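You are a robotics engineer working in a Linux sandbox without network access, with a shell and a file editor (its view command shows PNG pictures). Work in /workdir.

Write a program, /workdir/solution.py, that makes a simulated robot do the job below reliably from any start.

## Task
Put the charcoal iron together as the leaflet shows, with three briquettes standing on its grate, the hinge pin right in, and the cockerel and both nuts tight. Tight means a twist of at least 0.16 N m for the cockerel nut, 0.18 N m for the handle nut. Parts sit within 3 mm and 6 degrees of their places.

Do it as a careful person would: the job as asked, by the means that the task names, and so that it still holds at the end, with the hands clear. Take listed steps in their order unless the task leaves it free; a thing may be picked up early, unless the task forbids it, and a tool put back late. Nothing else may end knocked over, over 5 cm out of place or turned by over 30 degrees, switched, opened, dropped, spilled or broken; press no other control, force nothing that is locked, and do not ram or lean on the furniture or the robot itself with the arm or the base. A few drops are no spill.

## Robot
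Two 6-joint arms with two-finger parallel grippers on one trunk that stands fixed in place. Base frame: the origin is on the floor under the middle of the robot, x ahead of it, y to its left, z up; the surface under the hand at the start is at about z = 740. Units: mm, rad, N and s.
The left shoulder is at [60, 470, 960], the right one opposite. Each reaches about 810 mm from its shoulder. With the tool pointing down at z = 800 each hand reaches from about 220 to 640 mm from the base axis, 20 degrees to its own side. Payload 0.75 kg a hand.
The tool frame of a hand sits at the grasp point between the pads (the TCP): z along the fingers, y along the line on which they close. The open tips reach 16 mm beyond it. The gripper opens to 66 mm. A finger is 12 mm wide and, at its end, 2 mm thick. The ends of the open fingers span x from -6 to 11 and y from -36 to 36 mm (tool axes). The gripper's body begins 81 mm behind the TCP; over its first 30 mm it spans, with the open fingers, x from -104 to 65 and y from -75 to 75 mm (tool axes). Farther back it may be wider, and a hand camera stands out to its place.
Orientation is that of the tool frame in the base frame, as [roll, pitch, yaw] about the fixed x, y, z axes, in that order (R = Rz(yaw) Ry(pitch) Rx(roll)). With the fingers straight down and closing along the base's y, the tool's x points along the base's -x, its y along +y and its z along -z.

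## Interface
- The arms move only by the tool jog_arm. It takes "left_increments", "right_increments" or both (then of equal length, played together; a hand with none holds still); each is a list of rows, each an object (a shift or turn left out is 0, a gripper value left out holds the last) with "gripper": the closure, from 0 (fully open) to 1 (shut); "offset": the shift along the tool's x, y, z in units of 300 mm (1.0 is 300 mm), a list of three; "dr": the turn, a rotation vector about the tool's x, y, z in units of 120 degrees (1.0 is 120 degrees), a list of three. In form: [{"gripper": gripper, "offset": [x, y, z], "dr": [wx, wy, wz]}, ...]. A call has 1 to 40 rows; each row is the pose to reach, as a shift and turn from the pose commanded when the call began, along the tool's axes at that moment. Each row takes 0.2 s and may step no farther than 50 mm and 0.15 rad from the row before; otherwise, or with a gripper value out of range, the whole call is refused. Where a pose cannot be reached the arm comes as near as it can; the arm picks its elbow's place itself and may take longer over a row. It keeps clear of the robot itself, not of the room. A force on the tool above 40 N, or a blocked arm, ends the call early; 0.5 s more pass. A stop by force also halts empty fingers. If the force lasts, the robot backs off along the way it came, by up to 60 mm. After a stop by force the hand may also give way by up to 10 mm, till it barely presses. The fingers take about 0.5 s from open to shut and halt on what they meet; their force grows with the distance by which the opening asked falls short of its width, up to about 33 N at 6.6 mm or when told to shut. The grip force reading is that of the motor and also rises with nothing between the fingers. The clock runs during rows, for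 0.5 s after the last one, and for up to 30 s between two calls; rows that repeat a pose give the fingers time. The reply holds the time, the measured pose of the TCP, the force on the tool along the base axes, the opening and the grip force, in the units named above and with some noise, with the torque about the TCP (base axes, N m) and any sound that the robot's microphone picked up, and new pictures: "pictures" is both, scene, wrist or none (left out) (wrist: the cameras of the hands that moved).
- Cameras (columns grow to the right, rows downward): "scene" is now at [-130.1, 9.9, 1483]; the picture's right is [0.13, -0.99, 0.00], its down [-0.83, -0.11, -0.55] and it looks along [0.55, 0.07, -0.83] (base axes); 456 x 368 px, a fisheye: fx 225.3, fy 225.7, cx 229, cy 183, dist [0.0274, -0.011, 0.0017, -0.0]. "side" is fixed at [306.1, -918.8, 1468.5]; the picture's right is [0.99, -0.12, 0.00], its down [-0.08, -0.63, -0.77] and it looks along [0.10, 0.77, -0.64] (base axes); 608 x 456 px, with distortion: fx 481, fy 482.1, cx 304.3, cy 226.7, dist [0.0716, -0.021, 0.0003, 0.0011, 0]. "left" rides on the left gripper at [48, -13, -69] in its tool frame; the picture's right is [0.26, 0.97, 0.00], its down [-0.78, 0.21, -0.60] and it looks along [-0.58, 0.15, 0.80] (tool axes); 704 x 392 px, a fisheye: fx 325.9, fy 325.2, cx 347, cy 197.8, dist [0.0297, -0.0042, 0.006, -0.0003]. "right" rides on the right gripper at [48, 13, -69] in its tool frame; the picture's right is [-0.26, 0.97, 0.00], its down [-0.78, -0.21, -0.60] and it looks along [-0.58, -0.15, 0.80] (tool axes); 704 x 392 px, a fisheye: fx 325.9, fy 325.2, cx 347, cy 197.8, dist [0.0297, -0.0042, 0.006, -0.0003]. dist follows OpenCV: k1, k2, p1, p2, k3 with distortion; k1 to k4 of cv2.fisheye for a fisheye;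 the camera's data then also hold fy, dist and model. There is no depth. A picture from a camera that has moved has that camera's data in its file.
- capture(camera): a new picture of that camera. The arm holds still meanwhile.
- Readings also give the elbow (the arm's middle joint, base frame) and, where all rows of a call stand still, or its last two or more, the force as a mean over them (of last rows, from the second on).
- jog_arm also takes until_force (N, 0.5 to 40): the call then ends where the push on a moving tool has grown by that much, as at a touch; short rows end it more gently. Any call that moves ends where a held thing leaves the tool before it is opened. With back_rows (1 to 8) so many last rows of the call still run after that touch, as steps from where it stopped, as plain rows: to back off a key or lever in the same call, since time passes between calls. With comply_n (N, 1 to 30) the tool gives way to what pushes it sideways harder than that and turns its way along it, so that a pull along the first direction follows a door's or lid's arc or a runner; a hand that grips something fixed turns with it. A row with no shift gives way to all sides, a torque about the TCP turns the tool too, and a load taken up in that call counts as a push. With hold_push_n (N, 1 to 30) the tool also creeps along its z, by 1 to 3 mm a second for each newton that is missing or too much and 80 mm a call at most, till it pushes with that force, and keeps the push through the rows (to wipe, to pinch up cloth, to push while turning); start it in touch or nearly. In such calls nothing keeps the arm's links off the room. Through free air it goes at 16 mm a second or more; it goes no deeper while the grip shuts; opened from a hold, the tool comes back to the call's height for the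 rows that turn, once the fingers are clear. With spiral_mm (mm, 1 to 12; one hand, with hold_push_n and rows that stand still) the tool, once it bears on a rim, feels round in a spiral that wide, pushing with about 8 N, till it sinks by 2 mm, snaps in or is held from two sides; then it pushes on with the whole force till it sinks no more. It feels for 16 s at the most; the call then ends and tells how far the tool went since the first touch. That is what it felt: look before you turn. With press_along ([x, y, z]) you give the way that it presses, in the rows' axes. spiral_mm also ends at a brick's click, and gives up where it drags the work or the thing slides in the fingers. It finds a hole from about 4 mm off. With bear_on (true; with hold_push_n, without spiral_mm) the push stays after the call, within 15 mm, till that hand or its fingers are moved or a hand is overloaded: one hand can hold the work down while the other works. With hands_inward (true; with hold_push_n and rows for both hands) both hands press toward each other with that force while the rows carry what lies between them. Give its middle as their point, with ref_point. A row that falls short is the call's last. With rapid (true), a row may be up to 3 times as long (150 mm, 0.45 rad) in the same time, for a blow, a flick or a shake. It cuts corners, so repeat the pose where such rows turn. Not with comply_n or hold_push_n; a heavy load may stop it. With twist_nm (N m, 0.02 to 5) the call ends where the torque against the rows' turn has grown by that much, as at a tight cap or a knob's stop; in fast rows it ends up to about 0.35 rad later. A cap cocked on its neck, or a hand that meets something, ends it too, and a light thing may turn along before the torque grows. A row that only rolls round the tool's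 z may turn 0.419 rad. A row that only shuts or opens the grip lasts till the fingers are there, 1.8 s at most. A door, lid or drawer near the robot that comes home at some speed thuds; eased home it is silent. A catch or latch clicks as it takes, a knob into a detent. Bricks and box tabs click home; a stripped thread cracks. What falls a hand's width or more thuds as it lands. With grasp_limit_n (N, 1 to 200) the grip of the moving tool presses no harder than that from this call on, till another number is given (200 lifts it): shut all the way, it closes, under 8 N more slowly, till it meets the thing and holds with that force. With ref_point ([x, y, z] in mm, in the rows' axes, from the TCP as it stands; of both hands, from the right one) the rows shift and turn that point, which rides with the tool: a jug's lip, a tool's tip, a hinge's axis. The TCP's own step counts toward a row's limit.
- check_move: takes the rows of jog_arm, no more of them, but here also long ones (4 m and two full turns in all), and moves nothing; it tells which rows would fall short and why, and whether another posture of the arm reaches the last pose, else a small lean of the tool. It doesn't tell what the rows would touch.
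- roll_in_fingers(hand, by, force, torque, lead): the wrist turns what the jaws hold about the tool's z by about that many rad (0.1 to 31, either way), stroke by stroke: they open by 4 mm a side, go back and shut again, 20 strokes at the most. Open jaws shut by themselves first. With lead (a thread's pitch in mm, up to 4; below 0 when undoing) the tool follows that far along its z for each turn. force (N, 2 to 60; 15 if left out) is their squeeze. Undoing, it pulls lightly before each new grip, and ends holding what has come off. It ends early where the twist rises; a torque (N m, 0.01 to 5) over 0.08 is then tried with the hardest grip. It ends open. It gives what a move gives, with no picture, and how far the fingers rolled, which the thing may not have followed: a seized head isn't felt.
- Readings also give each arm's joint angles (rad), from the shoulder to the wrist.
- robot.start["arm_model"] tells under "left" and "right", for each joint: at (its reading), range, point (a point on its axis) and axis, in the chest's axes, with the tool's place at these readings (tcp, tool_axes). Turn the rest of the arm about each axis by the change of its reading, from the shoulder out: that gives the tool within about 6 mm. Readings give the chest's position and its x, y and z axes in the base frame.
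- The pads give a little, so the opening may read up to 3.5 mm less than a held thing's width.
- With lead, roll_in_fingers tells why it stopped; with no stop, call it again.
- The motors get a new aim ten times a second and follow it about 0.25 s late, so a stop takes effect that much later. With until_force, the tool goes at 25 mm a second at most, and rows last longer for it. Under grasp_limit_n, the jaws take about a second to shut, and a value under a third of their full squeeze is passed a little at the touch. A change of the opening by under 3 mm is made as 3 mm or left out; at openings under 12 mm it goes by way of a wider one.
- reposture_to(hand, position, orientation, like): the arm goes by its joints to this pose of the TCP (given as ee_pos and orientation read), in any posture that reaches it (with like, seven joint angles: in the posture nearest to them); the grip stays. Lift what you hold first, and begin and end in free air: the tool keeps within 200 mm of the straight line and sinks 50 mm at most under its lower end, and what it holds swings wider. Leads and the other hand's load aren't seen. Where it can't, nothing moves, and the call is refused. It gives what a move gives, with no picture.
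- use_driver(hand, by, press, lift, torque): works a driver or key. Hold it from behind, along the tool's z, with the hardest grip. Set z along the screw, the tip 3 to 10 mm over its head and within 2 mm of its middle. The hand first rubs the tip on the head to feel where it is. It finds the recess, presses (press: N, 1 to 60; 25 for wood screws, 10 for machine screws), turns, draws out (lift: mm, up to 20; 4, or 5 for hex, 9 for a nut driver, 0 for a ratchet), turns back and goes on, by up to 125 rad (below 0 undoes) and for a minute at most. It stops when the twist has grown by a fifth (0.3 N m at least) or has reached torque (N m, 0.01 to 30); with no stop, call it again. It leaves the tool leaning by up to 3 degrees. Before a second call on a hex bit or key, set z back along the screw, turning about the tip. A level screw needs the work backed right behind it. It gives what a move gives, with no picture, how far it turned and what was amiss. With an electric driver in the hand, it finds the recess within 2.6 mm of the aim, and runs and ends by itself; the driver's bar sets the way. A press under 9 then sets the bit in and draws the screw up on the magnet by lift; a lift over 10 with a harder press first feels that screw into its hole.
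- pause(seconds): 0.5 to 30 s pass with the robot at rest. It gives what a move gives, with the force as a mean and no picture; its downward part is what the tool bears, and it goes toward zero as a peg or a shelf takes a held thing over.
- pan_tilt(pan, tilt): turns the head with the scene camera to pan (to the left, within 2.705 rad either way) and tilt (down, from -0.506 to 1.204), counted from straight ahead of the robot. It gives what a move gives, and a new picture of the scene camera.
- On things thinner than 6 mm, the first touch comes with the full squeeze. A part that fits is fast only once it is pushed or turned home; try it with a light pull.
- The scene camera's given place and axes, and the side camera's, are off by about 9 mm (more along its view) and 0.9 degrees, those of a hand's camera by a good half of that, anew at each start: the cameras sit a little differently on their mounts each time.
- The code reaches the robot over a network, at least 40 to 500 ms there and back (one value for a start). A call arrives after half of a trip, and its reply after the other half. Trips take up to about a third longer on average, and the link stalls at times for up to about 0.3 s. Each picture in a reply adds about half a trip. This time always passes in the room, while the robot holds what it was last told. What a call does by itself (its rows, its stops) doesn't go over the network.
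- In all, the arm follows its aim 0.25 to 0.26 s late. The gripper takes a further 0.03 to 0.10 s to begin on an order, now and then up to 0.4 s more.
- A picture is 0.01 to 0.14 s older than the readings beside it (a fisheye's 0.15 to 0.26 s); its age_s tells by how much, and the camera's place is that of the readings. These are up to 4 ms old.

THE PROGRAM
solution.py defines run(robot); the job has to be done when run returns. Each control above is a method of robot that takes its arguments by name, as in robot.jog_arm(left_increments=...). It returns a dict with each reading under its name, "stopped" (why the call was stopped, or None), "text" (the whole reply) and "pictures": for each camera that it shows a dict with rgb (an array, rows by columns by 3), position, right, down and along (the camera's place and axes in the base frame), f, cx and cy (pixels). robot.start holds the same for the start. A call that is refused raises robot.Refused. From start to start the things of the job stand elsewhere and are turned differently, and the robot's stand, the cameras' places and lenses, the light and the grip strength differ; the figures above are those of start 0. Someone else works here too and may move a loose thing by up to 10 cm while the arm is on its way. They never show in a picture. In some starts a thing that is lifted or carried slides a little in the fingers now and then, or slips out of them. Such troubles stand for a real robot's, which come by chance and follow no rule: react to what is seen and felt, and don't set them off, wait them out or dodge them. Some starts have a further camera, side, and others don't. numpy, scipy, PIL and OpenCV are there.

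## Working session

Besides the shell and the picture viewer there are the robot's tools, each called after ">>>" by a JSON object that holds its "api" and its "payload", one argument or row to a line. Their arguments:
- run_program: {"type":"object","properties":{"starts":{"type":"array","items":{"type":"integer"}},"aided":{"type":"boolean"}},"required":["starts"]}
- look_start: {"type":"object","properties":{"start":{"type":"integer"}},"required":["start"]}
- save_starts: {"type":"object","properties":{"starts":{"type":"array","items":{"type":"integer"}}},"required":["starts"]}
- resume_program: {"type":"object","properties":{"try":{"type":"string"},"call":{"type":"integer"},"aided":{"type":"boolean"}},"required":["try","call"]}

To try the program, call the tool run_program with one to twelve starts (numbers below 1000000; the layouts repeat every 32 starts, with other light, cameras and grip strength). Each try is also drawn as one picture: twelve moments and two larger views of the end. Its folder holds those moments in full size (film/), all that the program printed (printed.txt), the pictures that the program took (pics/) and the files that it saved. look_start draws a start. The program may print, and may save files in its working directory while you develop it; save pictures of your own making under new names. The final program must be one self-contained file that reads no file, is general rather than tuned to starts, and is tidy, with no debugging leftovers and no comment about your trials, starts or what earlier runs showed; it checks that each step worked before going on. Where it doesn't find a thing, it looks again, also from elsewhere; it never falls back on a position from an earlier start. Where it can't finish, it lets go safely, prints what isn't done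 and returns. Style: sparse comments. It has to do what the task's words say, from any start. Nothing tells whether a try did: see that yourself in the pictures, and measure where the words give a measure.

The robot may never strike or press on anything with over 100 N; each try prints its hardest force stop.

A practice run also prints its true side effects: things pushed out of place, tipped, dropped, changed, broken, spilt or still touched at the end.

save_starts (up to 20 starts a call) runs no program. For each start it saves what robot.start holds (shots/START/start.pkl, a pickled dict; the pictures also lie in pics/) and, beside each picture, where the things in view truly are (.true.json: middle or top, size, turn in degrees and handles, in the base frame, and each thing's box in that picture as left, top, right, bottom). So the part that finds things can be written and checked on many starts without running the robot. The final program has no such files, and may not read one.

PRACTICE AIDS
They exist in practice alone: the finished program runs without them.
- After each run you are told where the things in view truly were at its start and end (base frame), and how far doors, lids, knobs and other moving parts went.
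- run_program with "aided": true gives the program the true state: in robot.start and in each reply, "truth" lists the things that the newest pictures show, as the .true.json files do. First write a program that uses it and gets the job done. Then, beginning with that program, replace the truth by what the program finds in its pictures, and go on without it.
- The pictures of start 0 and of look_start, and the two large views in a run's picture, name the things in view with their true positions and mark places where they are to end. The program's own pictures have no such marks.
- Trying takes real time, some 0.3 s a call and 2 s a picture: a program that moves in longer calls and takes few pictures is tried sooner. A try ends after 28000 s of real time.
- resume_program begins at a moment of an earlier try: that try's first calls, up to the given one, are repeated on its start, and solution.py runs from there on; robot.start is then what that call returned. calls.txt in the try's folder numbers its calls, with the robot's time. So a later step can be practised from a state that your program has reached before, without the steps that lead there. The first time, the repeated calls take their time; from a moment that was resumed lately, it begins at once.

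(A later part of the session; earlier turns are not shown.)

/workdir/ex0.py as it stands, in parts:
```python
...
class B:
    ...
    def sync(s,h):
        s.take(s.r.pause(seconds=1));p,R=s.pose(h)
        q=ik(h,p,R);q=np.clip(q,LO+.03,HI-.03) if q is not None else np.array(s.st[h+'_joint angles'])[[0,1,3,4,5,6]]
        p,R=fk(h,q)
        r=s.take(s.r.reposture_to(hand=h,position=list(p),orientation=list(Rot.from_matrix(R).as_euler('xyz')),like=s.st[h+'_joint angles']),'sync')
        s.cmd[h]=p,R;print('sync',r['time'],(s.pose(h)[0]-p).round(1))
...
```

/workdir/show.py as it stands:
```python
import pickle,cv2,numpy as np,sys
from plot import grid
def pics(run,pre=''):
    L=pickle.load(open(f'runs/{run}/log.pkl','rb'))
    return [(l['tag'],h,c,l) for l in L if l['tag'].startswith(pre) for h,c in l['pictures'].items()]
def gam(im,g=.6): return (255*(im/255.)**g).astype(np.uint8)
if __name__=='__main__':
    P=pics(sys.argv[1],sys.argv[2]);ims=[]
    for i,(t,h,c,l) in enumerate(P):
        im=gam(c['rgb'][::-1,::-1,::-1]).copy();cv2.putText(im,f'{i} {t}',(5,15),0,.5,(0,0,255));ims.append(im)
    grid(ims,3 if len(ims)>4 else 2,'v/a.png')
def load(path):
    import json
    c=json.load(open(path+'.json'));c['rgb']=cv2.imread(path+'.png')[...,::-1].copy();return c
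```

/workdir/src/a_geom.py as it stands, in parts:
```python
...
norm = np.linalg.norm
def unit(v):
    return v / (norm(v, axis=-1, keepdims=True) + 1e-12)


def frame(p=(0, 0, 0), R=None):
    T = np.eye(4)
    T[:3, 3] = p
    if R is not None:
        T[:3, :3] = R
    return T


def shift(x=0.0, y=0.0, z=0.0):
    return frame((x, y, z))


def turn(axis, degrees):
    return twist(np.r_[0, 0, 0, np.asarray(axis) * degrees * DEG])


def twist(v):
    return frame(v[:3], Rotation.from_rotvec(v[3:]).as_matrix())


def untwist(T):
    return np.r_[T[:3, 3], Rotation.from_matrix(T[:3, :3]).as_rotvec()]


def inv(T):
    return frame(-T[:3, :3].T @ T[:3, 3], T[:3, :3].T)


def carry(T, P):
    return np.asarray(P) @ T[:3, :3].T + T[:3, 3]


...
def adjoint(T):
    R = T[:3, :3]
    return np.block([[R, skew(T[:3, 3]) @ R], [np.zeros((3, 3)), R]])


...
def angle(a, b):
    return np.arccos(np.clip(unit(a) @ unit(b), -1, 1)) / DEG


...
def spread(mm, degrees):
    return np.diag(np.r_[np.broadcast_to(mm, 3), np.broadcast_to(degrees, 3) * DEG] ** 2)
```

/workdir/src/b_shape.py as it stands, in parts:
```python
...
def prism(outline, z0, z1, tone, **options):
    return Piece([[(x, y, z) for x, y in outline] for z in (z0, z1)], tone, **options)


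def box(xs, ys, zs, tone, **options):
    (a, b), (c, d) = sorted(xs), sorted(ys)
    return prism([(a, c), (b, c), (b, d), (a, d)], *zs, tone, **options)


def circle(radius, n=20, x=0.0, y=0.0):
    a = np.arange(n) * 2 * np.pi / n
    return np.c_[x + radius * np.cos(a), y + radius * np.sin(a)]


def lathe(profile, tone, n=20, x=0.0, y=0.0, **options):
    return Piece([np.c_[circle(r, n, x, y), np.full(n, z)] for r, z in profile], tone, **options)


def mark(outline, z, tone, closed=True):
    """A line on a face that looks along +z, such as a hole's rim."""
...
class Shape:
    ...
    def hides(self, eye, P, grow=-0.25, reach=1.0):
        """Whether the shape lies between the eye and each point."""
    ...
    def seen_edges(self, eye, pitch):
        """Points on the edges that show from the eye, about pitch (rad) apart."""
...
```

View /workdir/v/a.png

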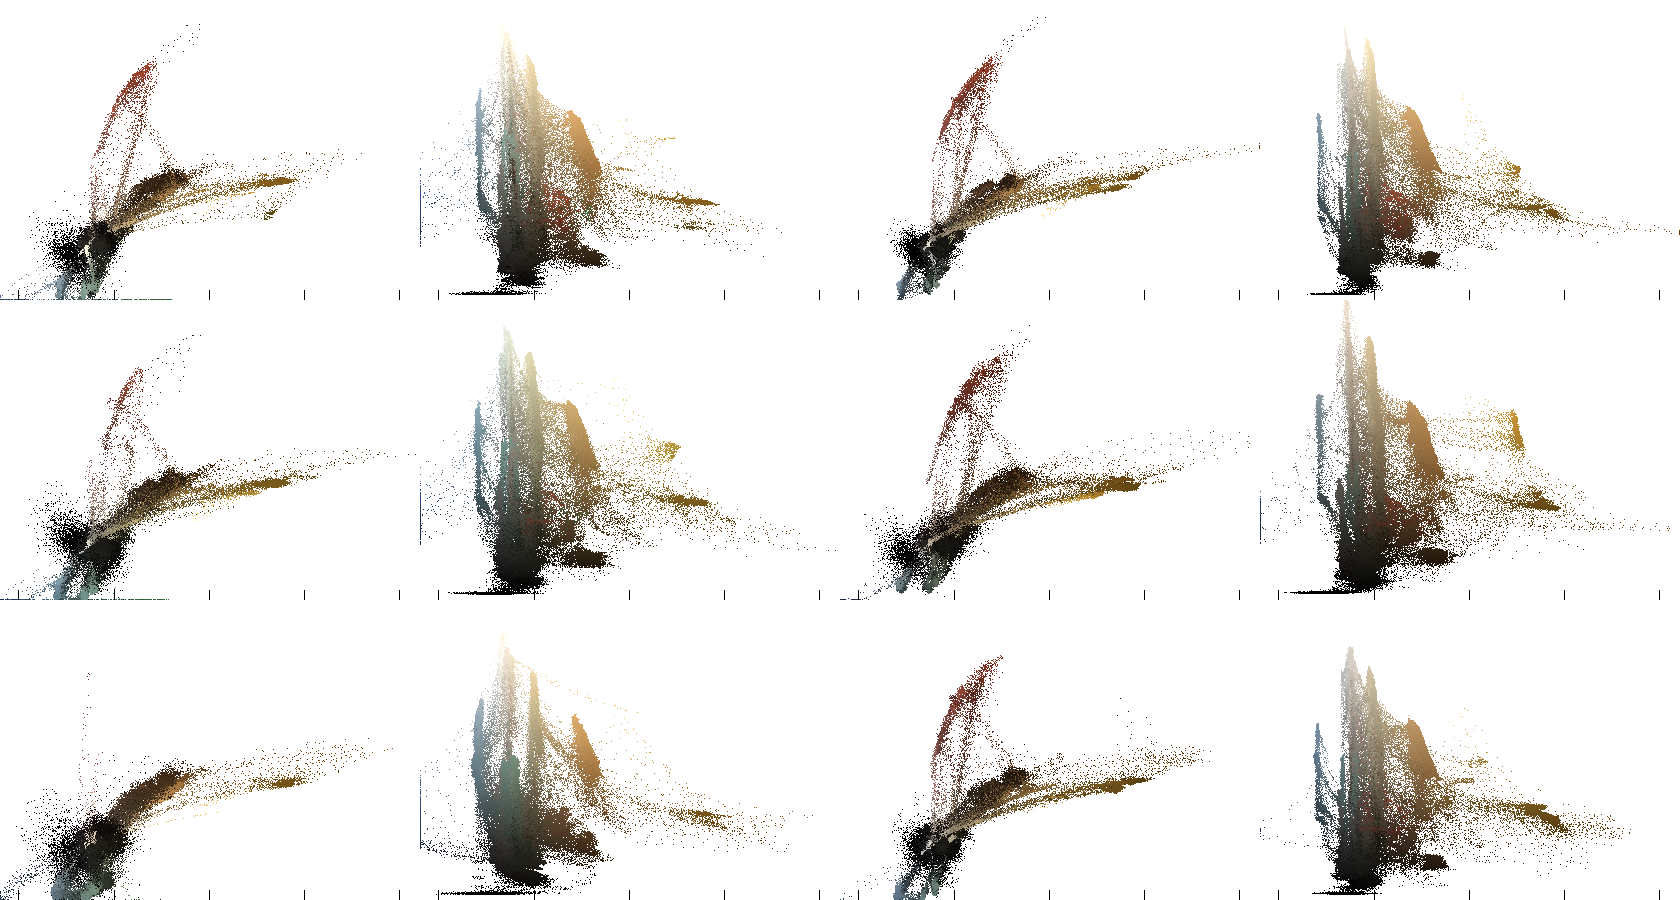

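```bash
cd /workdir; cat > src/d_view.py <<'E'


def soft(x):
    return 1 / (1 + np.exp(-np.clip(x, -30, 30)))


def pick(image, uv):
    flat = np.float32(uv).reshape(-1, 2)
    n = len(flat)
    flat = np.concatenate([flat, np.zeros((-n % 1024 + 1024, 2), np.float32)]).reshape(-1, 1024, 2)
    out = cv2.remap(image, flat, None, cv2.INTER_LINEAR, borderMode=cv2.BORDER_REPLICATE)
    return out.reshape(-1, *image.shape[2:])[:n].reshape(uv.shape[:-1] + image.shape[2:])


class View:
    """A fisheye picture with the maps that the search for edges needs."""

    def __init__(self, picture, tint=None):
        self.f = np.array([picture["f"], picture["fy"]])
        self.c = np.array([picture["cx"], picture["cy"]])
        self.k = np.array(picture["dist"])
        axes = np.array([picture["right"], picture["down"], picture["along"]]).T
        self.pose = frame(picture["position"], Rotation.from_matrix(axes).as_matrix())
        self.rgb = picture["rgb"]
        self.size = np.array(self.rgb.shape[1::-1])
        rows, columns = np.indices(self.rgb.shape[:2])
        self.pixels = np.dstack([columns, rows]).astype(float)
        self.free = np.float32(norm((self.pixels - self.c) / self.f, axis=2) < 1.04)

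        rgb = cv2.GaussianBlur(np.float32(self.rgb), (0, 0), 0.8) + 4
        light = rgb.mean(2)
        u, v = np.log(rgb[..., 0] / rgb[..., 1]), np.log(rgb[..., 1] / rgb[..., 2])
        if tint is None:
            table = (light > 110) & (u > -0.03) & (u < 0.2) & (v > 0.13) & (v < 0.36)
            tint = (np.median(u[table]), np.median(v[table])) if table.sum() > 500 else (0.1, 0.22)
        self.tint = tint
        u, v = u - tint[0], v - tint[1]
        table = (light > 90) & (abs(u) < 0.05) & (abs(v) < 0.07)
        light = light / (np.median(light[table]) if table.sum() > 500 else 180)
        grey = soft((0.17 - v) / 0.04) * soft((0.2 - u) / 0.04) * soft((u + 0.2) / 0.03)
        lit = soft((light - 0.16) / 0.03)
        self.light = light
        self.like = np.dstack([
            soft((0.52 - light) / 0.05) * grey,
            soft((-0.05 - v) / 0.018) * soft((light - 0.3) / 0.05) * soft((u + 0.2) / 0.03),
            soft((v - u - 0.2) / 0.05) * lit,
            soft((u - 0.38 - 0.3 * np.maximum(v - 0.3, 0)) / 0.05) * lit,
            soft((u - 0.11) / 0.025) * soft((0.2 - v + u) / 0.05) * soft((v - u + 0.16) / 0.04)
            * soft((light - 0.33) / 0.05)]).astype(np.float32)
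        tone = cv2.GaussianBlur((np.float32(self.rgb) + 25) ** 0.75, (0, 0), 0.9) * 4
        self.slope = [cv2.Sobel(tone, cv2.CV_32F, *d, ksize=1) / 2 for d in ((1, 0), (0, 1))]

    def project(self, P):
        r = np.hypot(P[..., 0], P[..., 1]) + 1e-9
        a = np.minimum(np.arctan2(r, P[..., 2]), 1.7)
        s, k = a * a, self.k
        bent = a * (1 + s * (k[0] + s * (k[1] + s * (k[2] + s * k[3]))))
        return self.c + self.f * P[..., :2] * (bent / r)[..., None]

    def rays(self, uv):
        m = (np.asarray(uv, float) - self.c) / self.f
        bent = norm(m, axis=-1) + 1e-9
        a, k = bent, self.k
        for _ in range(6):
            s = a * a
            a = bent / (1 + s * (k[0] + s * (k[1] + s * (k[2] + s * k[3]))))
        return np.concatenate([m * (np.sin(a) / bent)[..., None], np.cos(a)[..., None]], -1)

    def shows(self, uv, border=4):
        inside = ((uv > border) & (uv < self.size - 1 - border)).all(-1)
        return inside & (pick(self.free, uv) > 0.9)

    def edges_of(self, shape, T, others=(), pitch=4.0):
        """The visible edge points of a shape at T; T and the other things are in the camera's frame."""
        e = shape.seen_edges(inv(T)[:3, 3], pitch / self.f[0])
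        Q = carry(T, e.P)
        keep = self.shows(self.project(Q))
        for other, where in others:
            back = inv(where)
            keep[keep] = ~other.hides(back[:3, 3], carry(back, Q[keep]), 0.3, 0.985)
        return SimpleNamespace(**{k: v[keep] for k, v in vars(e).items()})

    def lay(self, e, T):
        """Pixels and outward normals of edge points, and how a shift of a point moves it along that normal."""
        Q = carry(T, e.P)
        uv = self.project(Q)
        J = np.stack([self.project(Q + 0.01 * a) - uv for a in (X, Y, Z)], -1) / 0.01 @ T[:3, :3]
        run = np.einsum("nij,nj->ni", J, np.cross(e.out, unit(Q) @ T[:3, :3]))
        n = unit(run[:, ::-1] * [1, -1])
        n *= np.sign(np.einsum("ni,nij,nj->n", n, J, e.out))[:, None]
        return uv, n, np.einsum("ni,nij->nj", n, J)

    def nearest_edges(self, e, uv, n, reach):
        """For each point, how far along its normal the likeliest edge lies, and how clear that edge is."""
        steps = np.arange(-np.ceil(reach) - 1, np.ceil(reach) + 1.1, 0.5)
        line = uv[:, None] + n[:, None] * steps[:, None]
        band = line[:, :, None] + (n[:, ::-1] * [1, -1])[:, None, None] * np.array([-1.5, 0, 1.5])[:, None]
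        gx, gy = (pick(s, band).mean(2) for s in self.slope)
        nx, ny = n[:, 0, None, None], n[:, 1, None, None]
        across = gx * nx + gy * ny
        g, askew = norm(across, axis=2), norm(gx * ny - gy * nx, axis=2)
        like = [np.take_along_axis(pick(self.like, line + n[:, None] * d), e.tone[:, None, None], 2)[..., 0]
                for d in (-2.5, 2.5)]
        inner = 0.08 + 0.92 * np.minimum(*like)
        outer = (0.1 + 0.9 * like[0]) * (1 - 0.6 * like[1])
        outer = np.where((e.tone == STEEL)[:, None], np.maximum(outer, 0.45), outer)
        clear = np.where(e.rim[:, None], outer, np.maximum(0.6 * inner, 0.25 * (e.tone == STEEL)[:, None]))
        clear = clear * g * g / (g * g + 40 + 3 * askew * askew) * (pick(self.free, line) > 0.9)
        clear[:, 1:-1] *= (g[:, 1:-1] >= g[:, :-2]) & (g[:, 1:-1] > g[:, 2:])
        best = 1 + np.argmax((clear * (g + 1) ** 0.3 * np.exp(-(steps / reach) ** 2))[:, 1:-1], axis=1)
        i = np.arange(len(uv))
        a, b, c = g[i, best - 1], g[i, best], g[i, best + 1]
        return steps[best] + 0.25 * np.clip((a - c) / (a - 2 * b + c - 1e-6), -1, 1), clear[i, best]

    def fit(self, shape, T, cov, others=(), prior=None, reaches=(7, 5, 3.5, 2.5, 2, 1.5), pitch=4.0):
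        """Slides a shape from T onto the picture's edges; cov is the doubt of the prior, in the shape's frame."""
        prior = T if prior is None else prior
        stiff = np.linalg.inv(cov)
        out = SimpleNamespace(T=T, info=np.zeros((6, 6)), score=0.0, count=0, doubt=0.0)
        for step, reach in enumerate(reaches):
            if step % 2 == 0:
                e = self.edges_of(shape, T, others, pitch)
                if len(e.P) < 6:
                    return out
            uv, n, G = self.lay(e, T)
            d, clear = self.nearest_edges(e, uv, n, reach)
            J = np.c_[G, np.cross(e.P, G)]
            off, x = untwist(inv(prior) @ T), np.zeros(6)
            for _ in range(4):
                r = d - J @ x
                w = clear / (1 + (r / (0.45 * reach)) ** 2) ** 2 / (0.5 + 0.35 * reach) ** 2
                info = J.T @ (J * w[:, None])
                x = np.linalg.solve(info + stiff, J.T @ (w * d) - stiff @ off)
            T = T @ twist(x)
        off = untwist(inv(prior) @ T)
        hit = np.minimum(clear * 1.6, 1) * np.exp(-0.5 * (r / 0.9) ** 2)
        share = np.where(e.rim, 1, 0.3)
        return SimpleNamespace(T=T, info=info, score=hit @ share / share.sum(), count=share.sum() * pitch,
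                               doubt=off @ stiff @ off, e=e, r=r, w=w, G=G, hit=hit)

    def scan(self, shape, T, reach, others=(), keep=3):
        """The best places of a shape's outline within reach (pixels) of T, as (score, pose)."""
        size = shape.radius * self.f[0] / norm(carry(T, shape.centre))
        e = self.edges_of(shape, T, others, np.clip(size / 14, 2.5, 9))
        if e.rim.sum() < 8:
            return []
        uv, n, _ = self.lay(e, T)
        gap = np.clip(size / 14, 2, 5)
        steps = np.arange(-(reach // gap), reach // gap + 1) * gap
        moves = np.stack(np.meshgrid(steps, steps), -1)
        score = np.zeros(moves.shape[:2])
        for tone in np.unique(e.tone[e.rim]):
            i = e.rim & (e.tone == tone)
            at = moves[:, :, None] + uv[i]
            like = np.ascontiguousarray(self.like[..., tone])
            within, beyond = (pick(like, at + n[i] * d * gap) for d in (-1, 1))
            score += np.where(self.shows(at, 0), within * (1 - 0.75 * beyond), 0.3).sum(2)
        score /= e.rim.sum()
        peaks = np.argwhere(score >= cv2.dilate(score, np.ones((5, 5))))
        peaks = sorted(peaks, key=lambda p: -score[tuple(p)])[:keep]
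        middle = uv.mean(0)
        found = []
        for p in peaks:
            a, b = self.rays(middle), self.rays(middle + moves[tuple(p)])
            found.append((score[tuple(p)], turn(unit(np.cross(a, b)), angle(a, b)) @ T))
        return found
E
cat > models.py <<'E'
IRON,STEEL,BRASS,RED,WOOD=range(5)
import json,os
PAR={}
PAR['body']=dict(w0=43,w1=50,w2=53.5,w3=53.5,w4=49,w5=40,w6=24,H=72,nd=5,lx=22,ly0=36,ly1=43,lz0=62,lz1=92,hx=-12,hz=82,deck=166,wall=4,sx=195,sz=95,sr=3)
PAR['lid']=dict(w0=43,w1=50,w2=53.5,w3=53.5,w4=49,w5=40,w6=24,t=4,bx0=-21,bx1=-3,by=35,bz=18,s0=28,s1=142,sr=3,kx0=65,kx1=105,ky=8,kz=20,hx=195,hr=4)
PAR['grate']=dict(w0=38,w1=45,w2=48,w3=46,w4=36,z0=8,z1=12,t0=53,t1=107,tt=2,ty=15,ry0=20,ry1=24,rz=16)
def halfw(p,x): return CubicSpline([0,32,64,96,128,160,192,220],[p[f'w{i}'] for i in range(7)]+[0])(x)
def hull(p,x0=0,x1=220,inset=0,n=21):
    x=np.linspace(x0,x1,n);w=halfw(p,x)-inset
    if x1==220: return np.r_[np.c_[x,-w],np.c_[x,w][-2::-1]]
    return np.r_[np.c_[x,-w],np.c_[x,w][::-1]]
SIDE=turn(X,-90)
def body(p):
    H=p['H']
    P=[prism(hull(p),0,H-p['nd'],IRON,drawn=lambda m:m[:,2]<H-12),
       prism(hull(p,p['deck'],220,n=7),H-p['nd'],H,IRON,drawn=lambda m:m[:,2]>H-1),
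       box((0,p['wall']),(-p['w0'],p['w0']),(H-p['nd'],H),IRON,drawn=lambda m:m[:,2]>H-1),
       lathe([(p['sr'],H),(p['sr'],p['sz'])],STEEL,12,p['sx'])]
    for s in(-1,1):
        P.append(box((-p['lx'],0),(s*p['ly0'],s*p['ly1']),(p['lz0'],p['lz1']),IRON))
    return Shape(P)
def lid(p):
    t=p['t']
    return Shape([prism(hull(p),0,t,IRON),box((p['bx0'],p['bx1']),(-p['by'],p['by']),(0,p['bz']),IRON),
      box((p['kx0'],p['kx1']),(-p['ky'],p['ky']),(t,p['kz']),IRON),mark(circle(p['hr'],12,p['hx']),t,IRON)]+
      [lathe([(p['sr'],t),(p['sr'],103)],STEEL,12,p[k]) for k in('s0','s1')])
def grate(p):
    x=np.linspace(0,160,9);w=CubicSpline(np.linspace(0,160,5),[p[f'w{i}'] for i in range(5)])(x)
    return Shape([prism(np.r_[np.c_[x,-w],np.c_[x,w][::-1]],p['z0'],p['z1'],IRON)]+
      [box((p[k]-p['tt'],p[k]+p['tt']),(-p['ty'],p['ty']),(p['z1'],56),IRON) for k in('t0','t1')])
if os.path.exists('/workdir/par.json'):
    for k,v in json.load(open('/workdir/par.json')).items():
        if k in PAR: PAR[k].update({a:b for a,b in v.items() if a in PAR[k]})
E
cat > dev.py <<'E'
import pickle,json,glob,time
from show import pics,load,gam
from plot import plot,grid
for f in ['src/a_geom.py','src/b_shape.py','models.py','src/d_view.py']: exec(open('/workdir/'+f).read())
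np.set_printoptions(linewidth=200,suppress=True,precision=2)
TR=pickle.load(open('truth0.pkl','rb'))
def fmask(cs):
    m=np.max([c['rgb'].mean(2) for c in cs],0)<105
    m=cv2.morphologyEx(np.uint8(m),cv2.MORPH_OPEN,np.ones((3,3)))
    return cv2.dilate(m,np.ones((9,9)))>0
def draw(v,items,z=2,crop=True,text='',g=.6,pad=15):
    im=cv2.resize(gam(v.rgb,g)[...,::-1],None,fx=z,fy=z,interpolation=cv2.INTER_CUBIC);al=[]
    for sh,T in items:
        e=v.edges_of(sh,T,pitch=3);uv=v.project(carry(T,e.P));al.append(uv)
        for (a,b),r in zip((uv+.5)*z-.5,e.rim): cv2.circle(im,(int(a*16),int(b*16)),12,(0,0,255) if r else (0,255,0),-1,16,4)
    al=np.concatenate(al)
    if crop and len(al):
        a=np.maximum(al.min(0)-pad,0)*z;b=(al.max(0)+pad)*z;im=im[int(a[1]):int(b[1]),int(a[0]):int(b[0])]
    im=im[::-1,::-1].copy();cv2.putText(im,text,(3,12),0,.45,(255,0,0));return im
def pack(ims,path='v/a.png',W=1900):
    rows=[[]];w=0
    for i in ims:
        if w+i.shape[1]>W and rows[-1]: rows.append([]);w=0
        rows[-1].append(i);w+=i.shape[1]
    R=[np.hstack([cv2.copyMakeBorder(i,0,max(j.shape[0] for j in r)-i.shape[0],0,0,0) for i in r]) for r in rows]
    W=max(r.shape[1] for r in R)
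    cv2.imwrite(path,np.vstack([cv2.copyMakeBorder(r,0,0,0,W-r.shape[1],0) for r in R]))
def tpose(s,name,off):
    t=[t for t in TR[s] if t['name']==name][0]
    return frame(t['centre'][:2]+[740])@turn(Z,t['yaw'])@shift(off)
def locate(v,sh,Tw,reach=45,yaws=(0,),mm=12,deg=5):
    c=[]
    C=shift(*sh.centre)
    for y in yaws: c+=v.scan(sh,inv(v.pose)@Tw@C@turn(Z,y)@inv(C),reach)
    c.sort(key=lambda x:-x[0]);A=adjoint(C);cov=A@spread(mm,deg)@A.T
    f=[v.fit(sh,T,cov,reaches=(12,10,8,7,5,3.5,2.5,2,1.5,1.5)) for _,T in c[:3]]
    return max(f,key=lambda f:f.score) if f else None
def dataset():
    D={}
    for k,cs in {'3a':[c for t,h,c,l in pics('006_start3') if h=='left' and t.startswith(('ch','ir'))],
      '8':[c for t,h,c,l in pics('006_start8') if h=='left' and t.startswith(('ch','ir'))],
      '3b':[c for t,h,c,l in pics('007_start3') if h=='left' and t.startswith('fi')],
      '3r':[c for t,h,c,l in pics('007_start3') if h=='right' and not t.startswith(('st','gr'))],
      '7r':[load(f[:-4]) for f in sorted(glob.glob('runs/008_start7/pics/0[0-7]*_right.png'))[1:]]}.items():
        m=fmask(cs);D[k]=[View(c) for c in cs]
        tint=np.median([v.tint for v in D[k]],0);D[k]=[View(c,tint) for c in cs]
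        for v in D[k]: v.free[m]=0
    return D
E
python3 - <<'E'
exec(open('dev.py').read())
D=dataset();ims=[]
for name,fn,key,off,vs in (('charcoal iron body',body,'body',-99,D['3a'][:7]),('iron lid',lid,'lid',-99.5,D['3a'][7:]),('fire grate',grate,'grate',-80,D['3b'][:5])):
    sh=fn(PAR[key]);Tw=tpose(3,name,off)
    for v in vs:
        t=time.time();f=locate(v,sh,Tw);print(key,round(f.score,2),round(time.time()-t,2),untwist(inv(v.pose)@Tw@inv(f.T))*[1,1,1,57,57,57])
        ims.append(draw(v,[(sh,f.T)],1.3))
pack(ims)
E
```

```text
body 0.73 0.07 [-7.76 11.52  7.58  2.41  1.71  0.61]
body 0.65 0.1 [-8.35 -2.68  0.13  1.84  1.09 -0.79]
body 0.43 0.1 [ 4.79  0.81  3.85  1.05 -0.14  0.38]
body 0.23 0.07 [ 5.38 15.34  4.47  1.04 -6.81  1.26]
body 0.63 0.1 [-6.98 -4.73 -0.24  1.86  1.8  -0.35]
body 0.49 0.08 [  9.76 -10.64  11.48  -1.02   0.6    1.95]
body 0.38 0.15 [-6.4  -3.37 -0.38 -1.73 -0.95  0.4 ]
lid 0.47 0.11 [-7.68  5.03 -3.25  2.16  0.07 -1.69]
lid 0.46 0.15 [-7.94  4.23 -1.92  2.09  1.12 -2.47]
lid 0.55 0.15 [-12.34   9.75   5.5    1.22   4.43   0.05]
lid 0.51 0.1 [-5.92  1.15  1.34 -2.66 -0.8  -2.66]
lid 0.51 0.16 [-7.18 -1.62 -2.34  0.7   1.04 -2.2 ]
lid 0.52 0.13 [-9.97  6.3  -0.06 -0.03  2.74  1.13]
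lid 0.36 0.11 [ 4.79  1.11  5.07 -2.81 -1.69 -3.03]
lid 0.59 0.16 [-7.6   9.39  6.68 -0.48  4.07  0.25]
lid 0.55 0.1 [-4.13  2.67  3.33 -3.65 -0.57 -2.08]
grate 0.42 0.09 [-5.31  7.69 -6.5   2.67 -0.31 -3.29]
grate 0.53 0.12 [11.33 15.84 -2.04  4.49 -5.47 -4.37]
grate 0.44 0.13 [-6.7  -0.55  3.4  -0.86  1.82  1.99]
grate 0.48 0.09 [-3.9  -1.74  2.76 -4.84 -1.5  -2.99]
grate 0.33 0.12 [-19.99   8.47  13.55   1.64  10.38   1.65]
```

View /workdir/v/a.png

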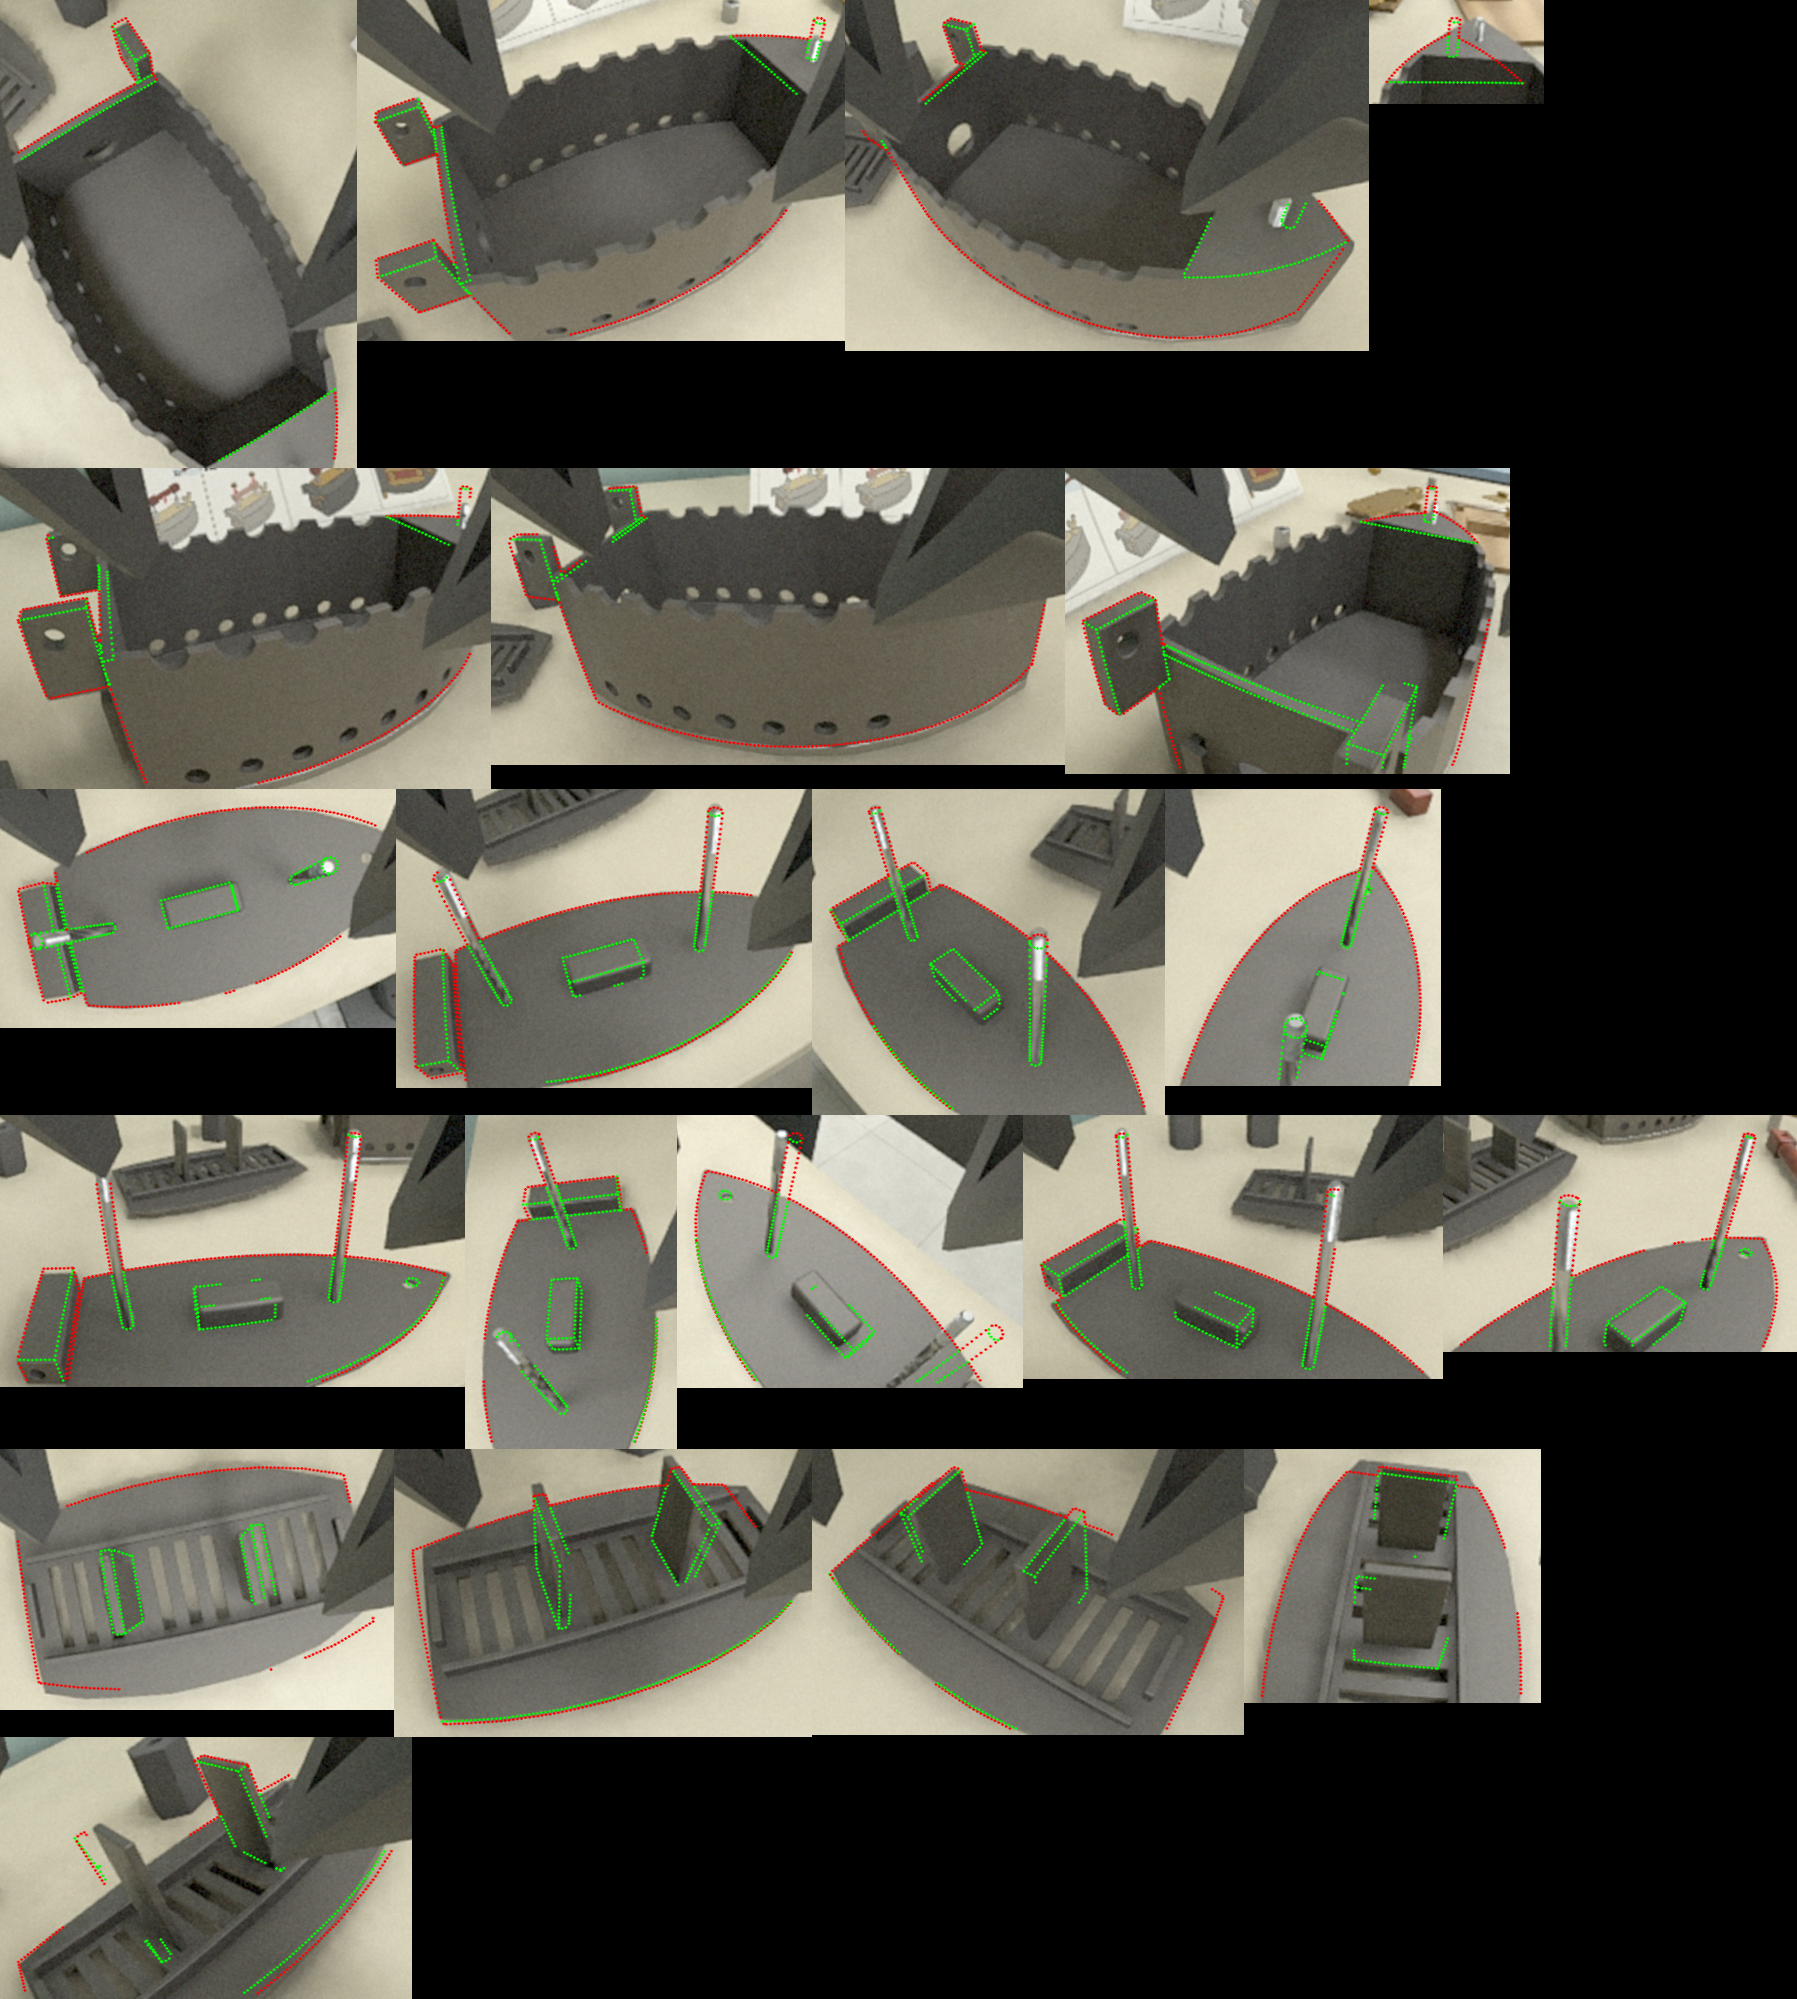

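```bash
cd /workdir; cat >> dev.py <<'E'
def shapefit(fn,key,obs,fixed=(),iters=6,sig=3.,reach=None,mm=8,deg=4,quiet=False,minscore=.3,noeval=False):
    # obs: list of [view,T]
    p=PAR[key];names=[k for k in p if k not in fixed];p0=dict(p)
    for it in range(iters):
        sh=fn(p);dE=np.array([(fn(dict(p,**{k:p[k]+.01})).edges[:,:2]-sh.edges[:,:2])/.01 for k in names])
        A=adjoint(shift(*sh.centre));cov=A@spread(mm,deg)@A.T
        H=np.eye(len(names))/sig**2;g=-H@np.array([p[k]-p0[k] for k in names]);sc=[]
        rc=reach or max(1.8,6-it*1.2)
        for o in obs:
            f=o[0].fit(sh,o[1],cov,reaches=(rc*1.5,rc*1.2,rc,rc),pitch=3);sc.append(f.score)
            if not f.count or f.score<minscore*(it>1): continue
            o[1]=f.T;e=f.e
            Jp=np.einsum('knj,nj->nk',dE[:,e.edge,0]*(1-e.t)[:,None]+dE[:,e.edge,1]*e.t[:,None],f.G)
            J=np.c_[f.G,np.cross(e.P,f.G)];w=f.w[:,None]
            S=np.linalg.inv(J.T@(J*w)+np.linalg.inv(cov)*.1);B=Jp.T@(J*w)
            H+=Jp.T@(Jp*w)-B@S@B.T;g+=Jp.T@(f.w*f.r)-B@S@(J.T@(f.w*f.r))
        x=np.linalg.solve(H,g)
        for k,d in zip(names,x): p[k]=float(p[k]+d)
    sd=np.sqrt(np.diag(np.linalg.inv(H)))
    if not quiet:
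        print(key,' '.join(f'{k}={p[k]:.2f}'+(f'({s:.1f})' if s>.3 else '') for k,s in zip(names,sd)));print('  scores',np.array(sc))
    allp=json.load(open('par.json')) if os.path.exists('par.json') else {}
    allp[key]=p;json.dump(allp,open('par.json','w'))
def rectify(obs,O,U,V,ur,vr,s=4,agg='median',g=.55,gridstep=10,sh=None):
    u,w=np.meshgrid(np.arange(ur[0],ur[1],1/s),np.arange(vr[1],vr[0],-1/s))
    P=np.array(O)+u[...,None]*U+w[...,None]*V;S=[]
    for v,T in obs:
        uv=v.project(carry(T,P));im=pick(np.float32(v.rgb),uv);im[~v.shows(uv,1)]=np.nan;S.append(im)
    import warnings;warnings.simplefilter('ignore')
    im=np.nan_to_num(np.nanmedian(S,0));lo,hi=np.percentile(im[im>0]**g,[1,99]) if agg!='dark' else (15**g,95**g)
    im=np.uint8(np.clip((im**g-lo)/(hi-lo),0,1)*255)[...,::-1].copy()
    for a in np.arange(np.ceil(ur[0]/gridstep)*gridstep,ur[1],gridstep):
        x=int((a-ur[0])*s);cv2.putText(im,'%d'%a,(x-8,im.shape[0]-3),0,.35,(0,0,255))
        for b in np.arange(np.ceil(vr[0]/gridstep)*gridstep,vr[1],gridstep):
            y=int((vr[1]-b)*s);cv2.circle(im,(x,y),1,(0,0,255),-1);cv2.putText(im,'%d'%b,(1,y+4),0,.35,(0,0,255))
    return im
E
python3 - <<'E'
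s=open('models.py').read()
s=s.replace("drawn=lambda m:m[:,2]<H-12),","drawn=lambda m:m[:,2]<H-12),\n       mark(hull(p,10,160)[:21],H,IRON,False),mark(hull(p,10,160)[21:],H,IRON,False),")
open('models.py','w').write(s)
exec(open('dev.py').read())
D=dataset();OB={}
def init(key,fn,lst,yaws=(0,)):
    sh=fn(PAR[key]);o=[]
    for k,idx,Tw in lst:
        for i in idx:
            f=locate(D[k][i],sh,Tw,yaws=yaws)
            if f and f.score>.33:o.append([D[k][i],f.T,k,i])
    OB[key]=o;print(key,[x[2:] for x in o])
init('lid',lid,[('3a',range(7,16),tpose(3,'iron lid',-99.5)),('8',range(9,18),tpose(8,'iron lid',-99.5))])
shapefit(lid,'lid',OB['lid'],iters=8)
init('body',body,[('3a',range(7),tpose(3,'charcoal iron body',-99)),('8',range(9),tpose(8,'charcoal iron body',-99)),('7r',range(7),tpose(7,'charcoal iron body',-99))])
for i in range(7):PAR['body'][f'w{i}']=PAR['lid'][f'w{i}']
shapefit(body,'body',OB['body'],iters=10,sig=5)
init('grate',grate,[('3b',range(10),tpose(3,'fire grate',-80))])
shapefit(grate,'grate',OB['grate'],iters=10,sig=5)
pickle.dump({k:[x[1:] for x in o] for k,o in OB.items()},open('ob.pkl','wb'))
E
```

```text
lid [['3a', 7], ['3a', 8], ['3a', 9], ['3a', 10], ['3a', 11], ['3a', 12], ['3a', 13], ['3a', 14], ['3a', 15], ['8', 9], ['8', 10], ['8', 11], ['8', 12], ['8', 13], ['8', 14], ['8', 16], ['8', 17]]
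lid w0=43.58 w1=50.30 w2=53.08 w3=52.73 w4=48.57 w5=37.84 w6=20.45 t=3.70 bx0=-21.24 bx1=-0.16 by=32.68 bz=16.25 s0=29.20 s1=139.45 sr=2.76 kx0=65.12 kx1=106.97 ky=7.71 kz=17.13 hx=193.89(1.4) hr=3.88(1.2)
  scores [0.69 0.73 0.72 0.62 0.73 0.69 0.54 0.74 0.7  0.66 0.7  0.72 0.63 0.74 0.64 0.68 0.7 ]
body [['3a', 0], ['3a', 1], ['3a', 2], ['3a', 4], ['3a', 5], ['3a', 6], ['8', 0], ['8', 2], ['8', 3], ['8', 8], ['7r', 4], ['7r', 5], ['7r', 6]]
body w0=43.15 w1=49.27 w2=51.12 w3=51.11 w4=47.08 w5=37.12 w6=20.15 H=72.61 nd=5.00(5.0) lx=21.17 ly0=34.51 ly1=41.72 lz0=60.79 lz1=90.47(0.3) hx=-12.00(5.0) hz=82.00(5.0) deck=166.29(0.4) wall=4.07 sx=193.67(0.7) sz=94.96(3.4) sr=2.53(0.5)
  scores [0.52 0.72 0.51 0.66 0.56 0.4  0.47 0.41 0.62 0.45 0.42 0.56 0.36]
grate [['3b', 0], ['3b', 1], ['3b', 2], ['3b', 3], ['3b', 4], ['3b', 5], ['3b', 6], ['3b', 8], ['3b', 9]]
grate w0=39.27 w1=46.81 w2=48.35 w3=45.02 w4=31.51(0.4) z0=6.08(0.3) z1=9.70 t0=53.52 t1=104.72(0.3) tt=1.77 ty=13.32 ry0=20.00(5.0) ry1=24.00(5.0) rz=16.00(5.0)
  scores [0.6  0.61 0.63 0.49 0.57 0.5  0.54 0.52 0.68]
```

```bash
cd /workdir; cat >> dev.py <<'E'
def loadob(D):
    return {k:[[D[x[1]][x[2]],x[0],x[1],x[2]] for x in o] for k,o in pickle.load(open('ob.pkl','rb')).items()}
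def saveob(OB): pickle.dump({k:[x[1:] for x in o] for k,o in OB.items()},open('ob.pkl','wb'))
E
python3 - <<'E'
exec(open('dev.py').read())
D=dataset();OB=loadob(D)
o=lambda k,sel=None:[x[:2] for x in OB[k] if sel is None or (x[2],x[3]) in sel]
ims=[rectify(o('lid'),[0,0,3.7],X,Y,(-30,230),(-60,60),3.6),
rectify(o('grate'),[0,0,9.7],X,Y,(-10,170),(-55,55),4.5,'dark'),
rectify(o('body',[('3a',0),('3a',1),('3a',2),('3a',4),('8',0),('8',2),('8',3)]),[0,0,72.6],X,Y,(-30,230),(-60,60),3.6),
rectify(o('body',[('3a',4),('3a',5),('8',8)]),[0,-50,0],X,Z,(-30,230),(-5,100),3.6,'dark'),
rectify(o('body',[('7r',4),('7r',5)]),[0,0,0],-Y,Z,(-50,50),(-5,100),5,'dark'),
rectify(o('body',[('3a',4),('3a',1),('3a',6)]),[0,-41.7,0],X,Z,(-30,10),(55,100),9,'dark',gridstep=5),
rectify(o('lid',[('3a',11),('3a',8)]),[0,-32.7,0],X,Z,(-30,10),(-5,25),9,'dark',gridstep=5)]
pack(ims)
E
```

```text
(no output)
```

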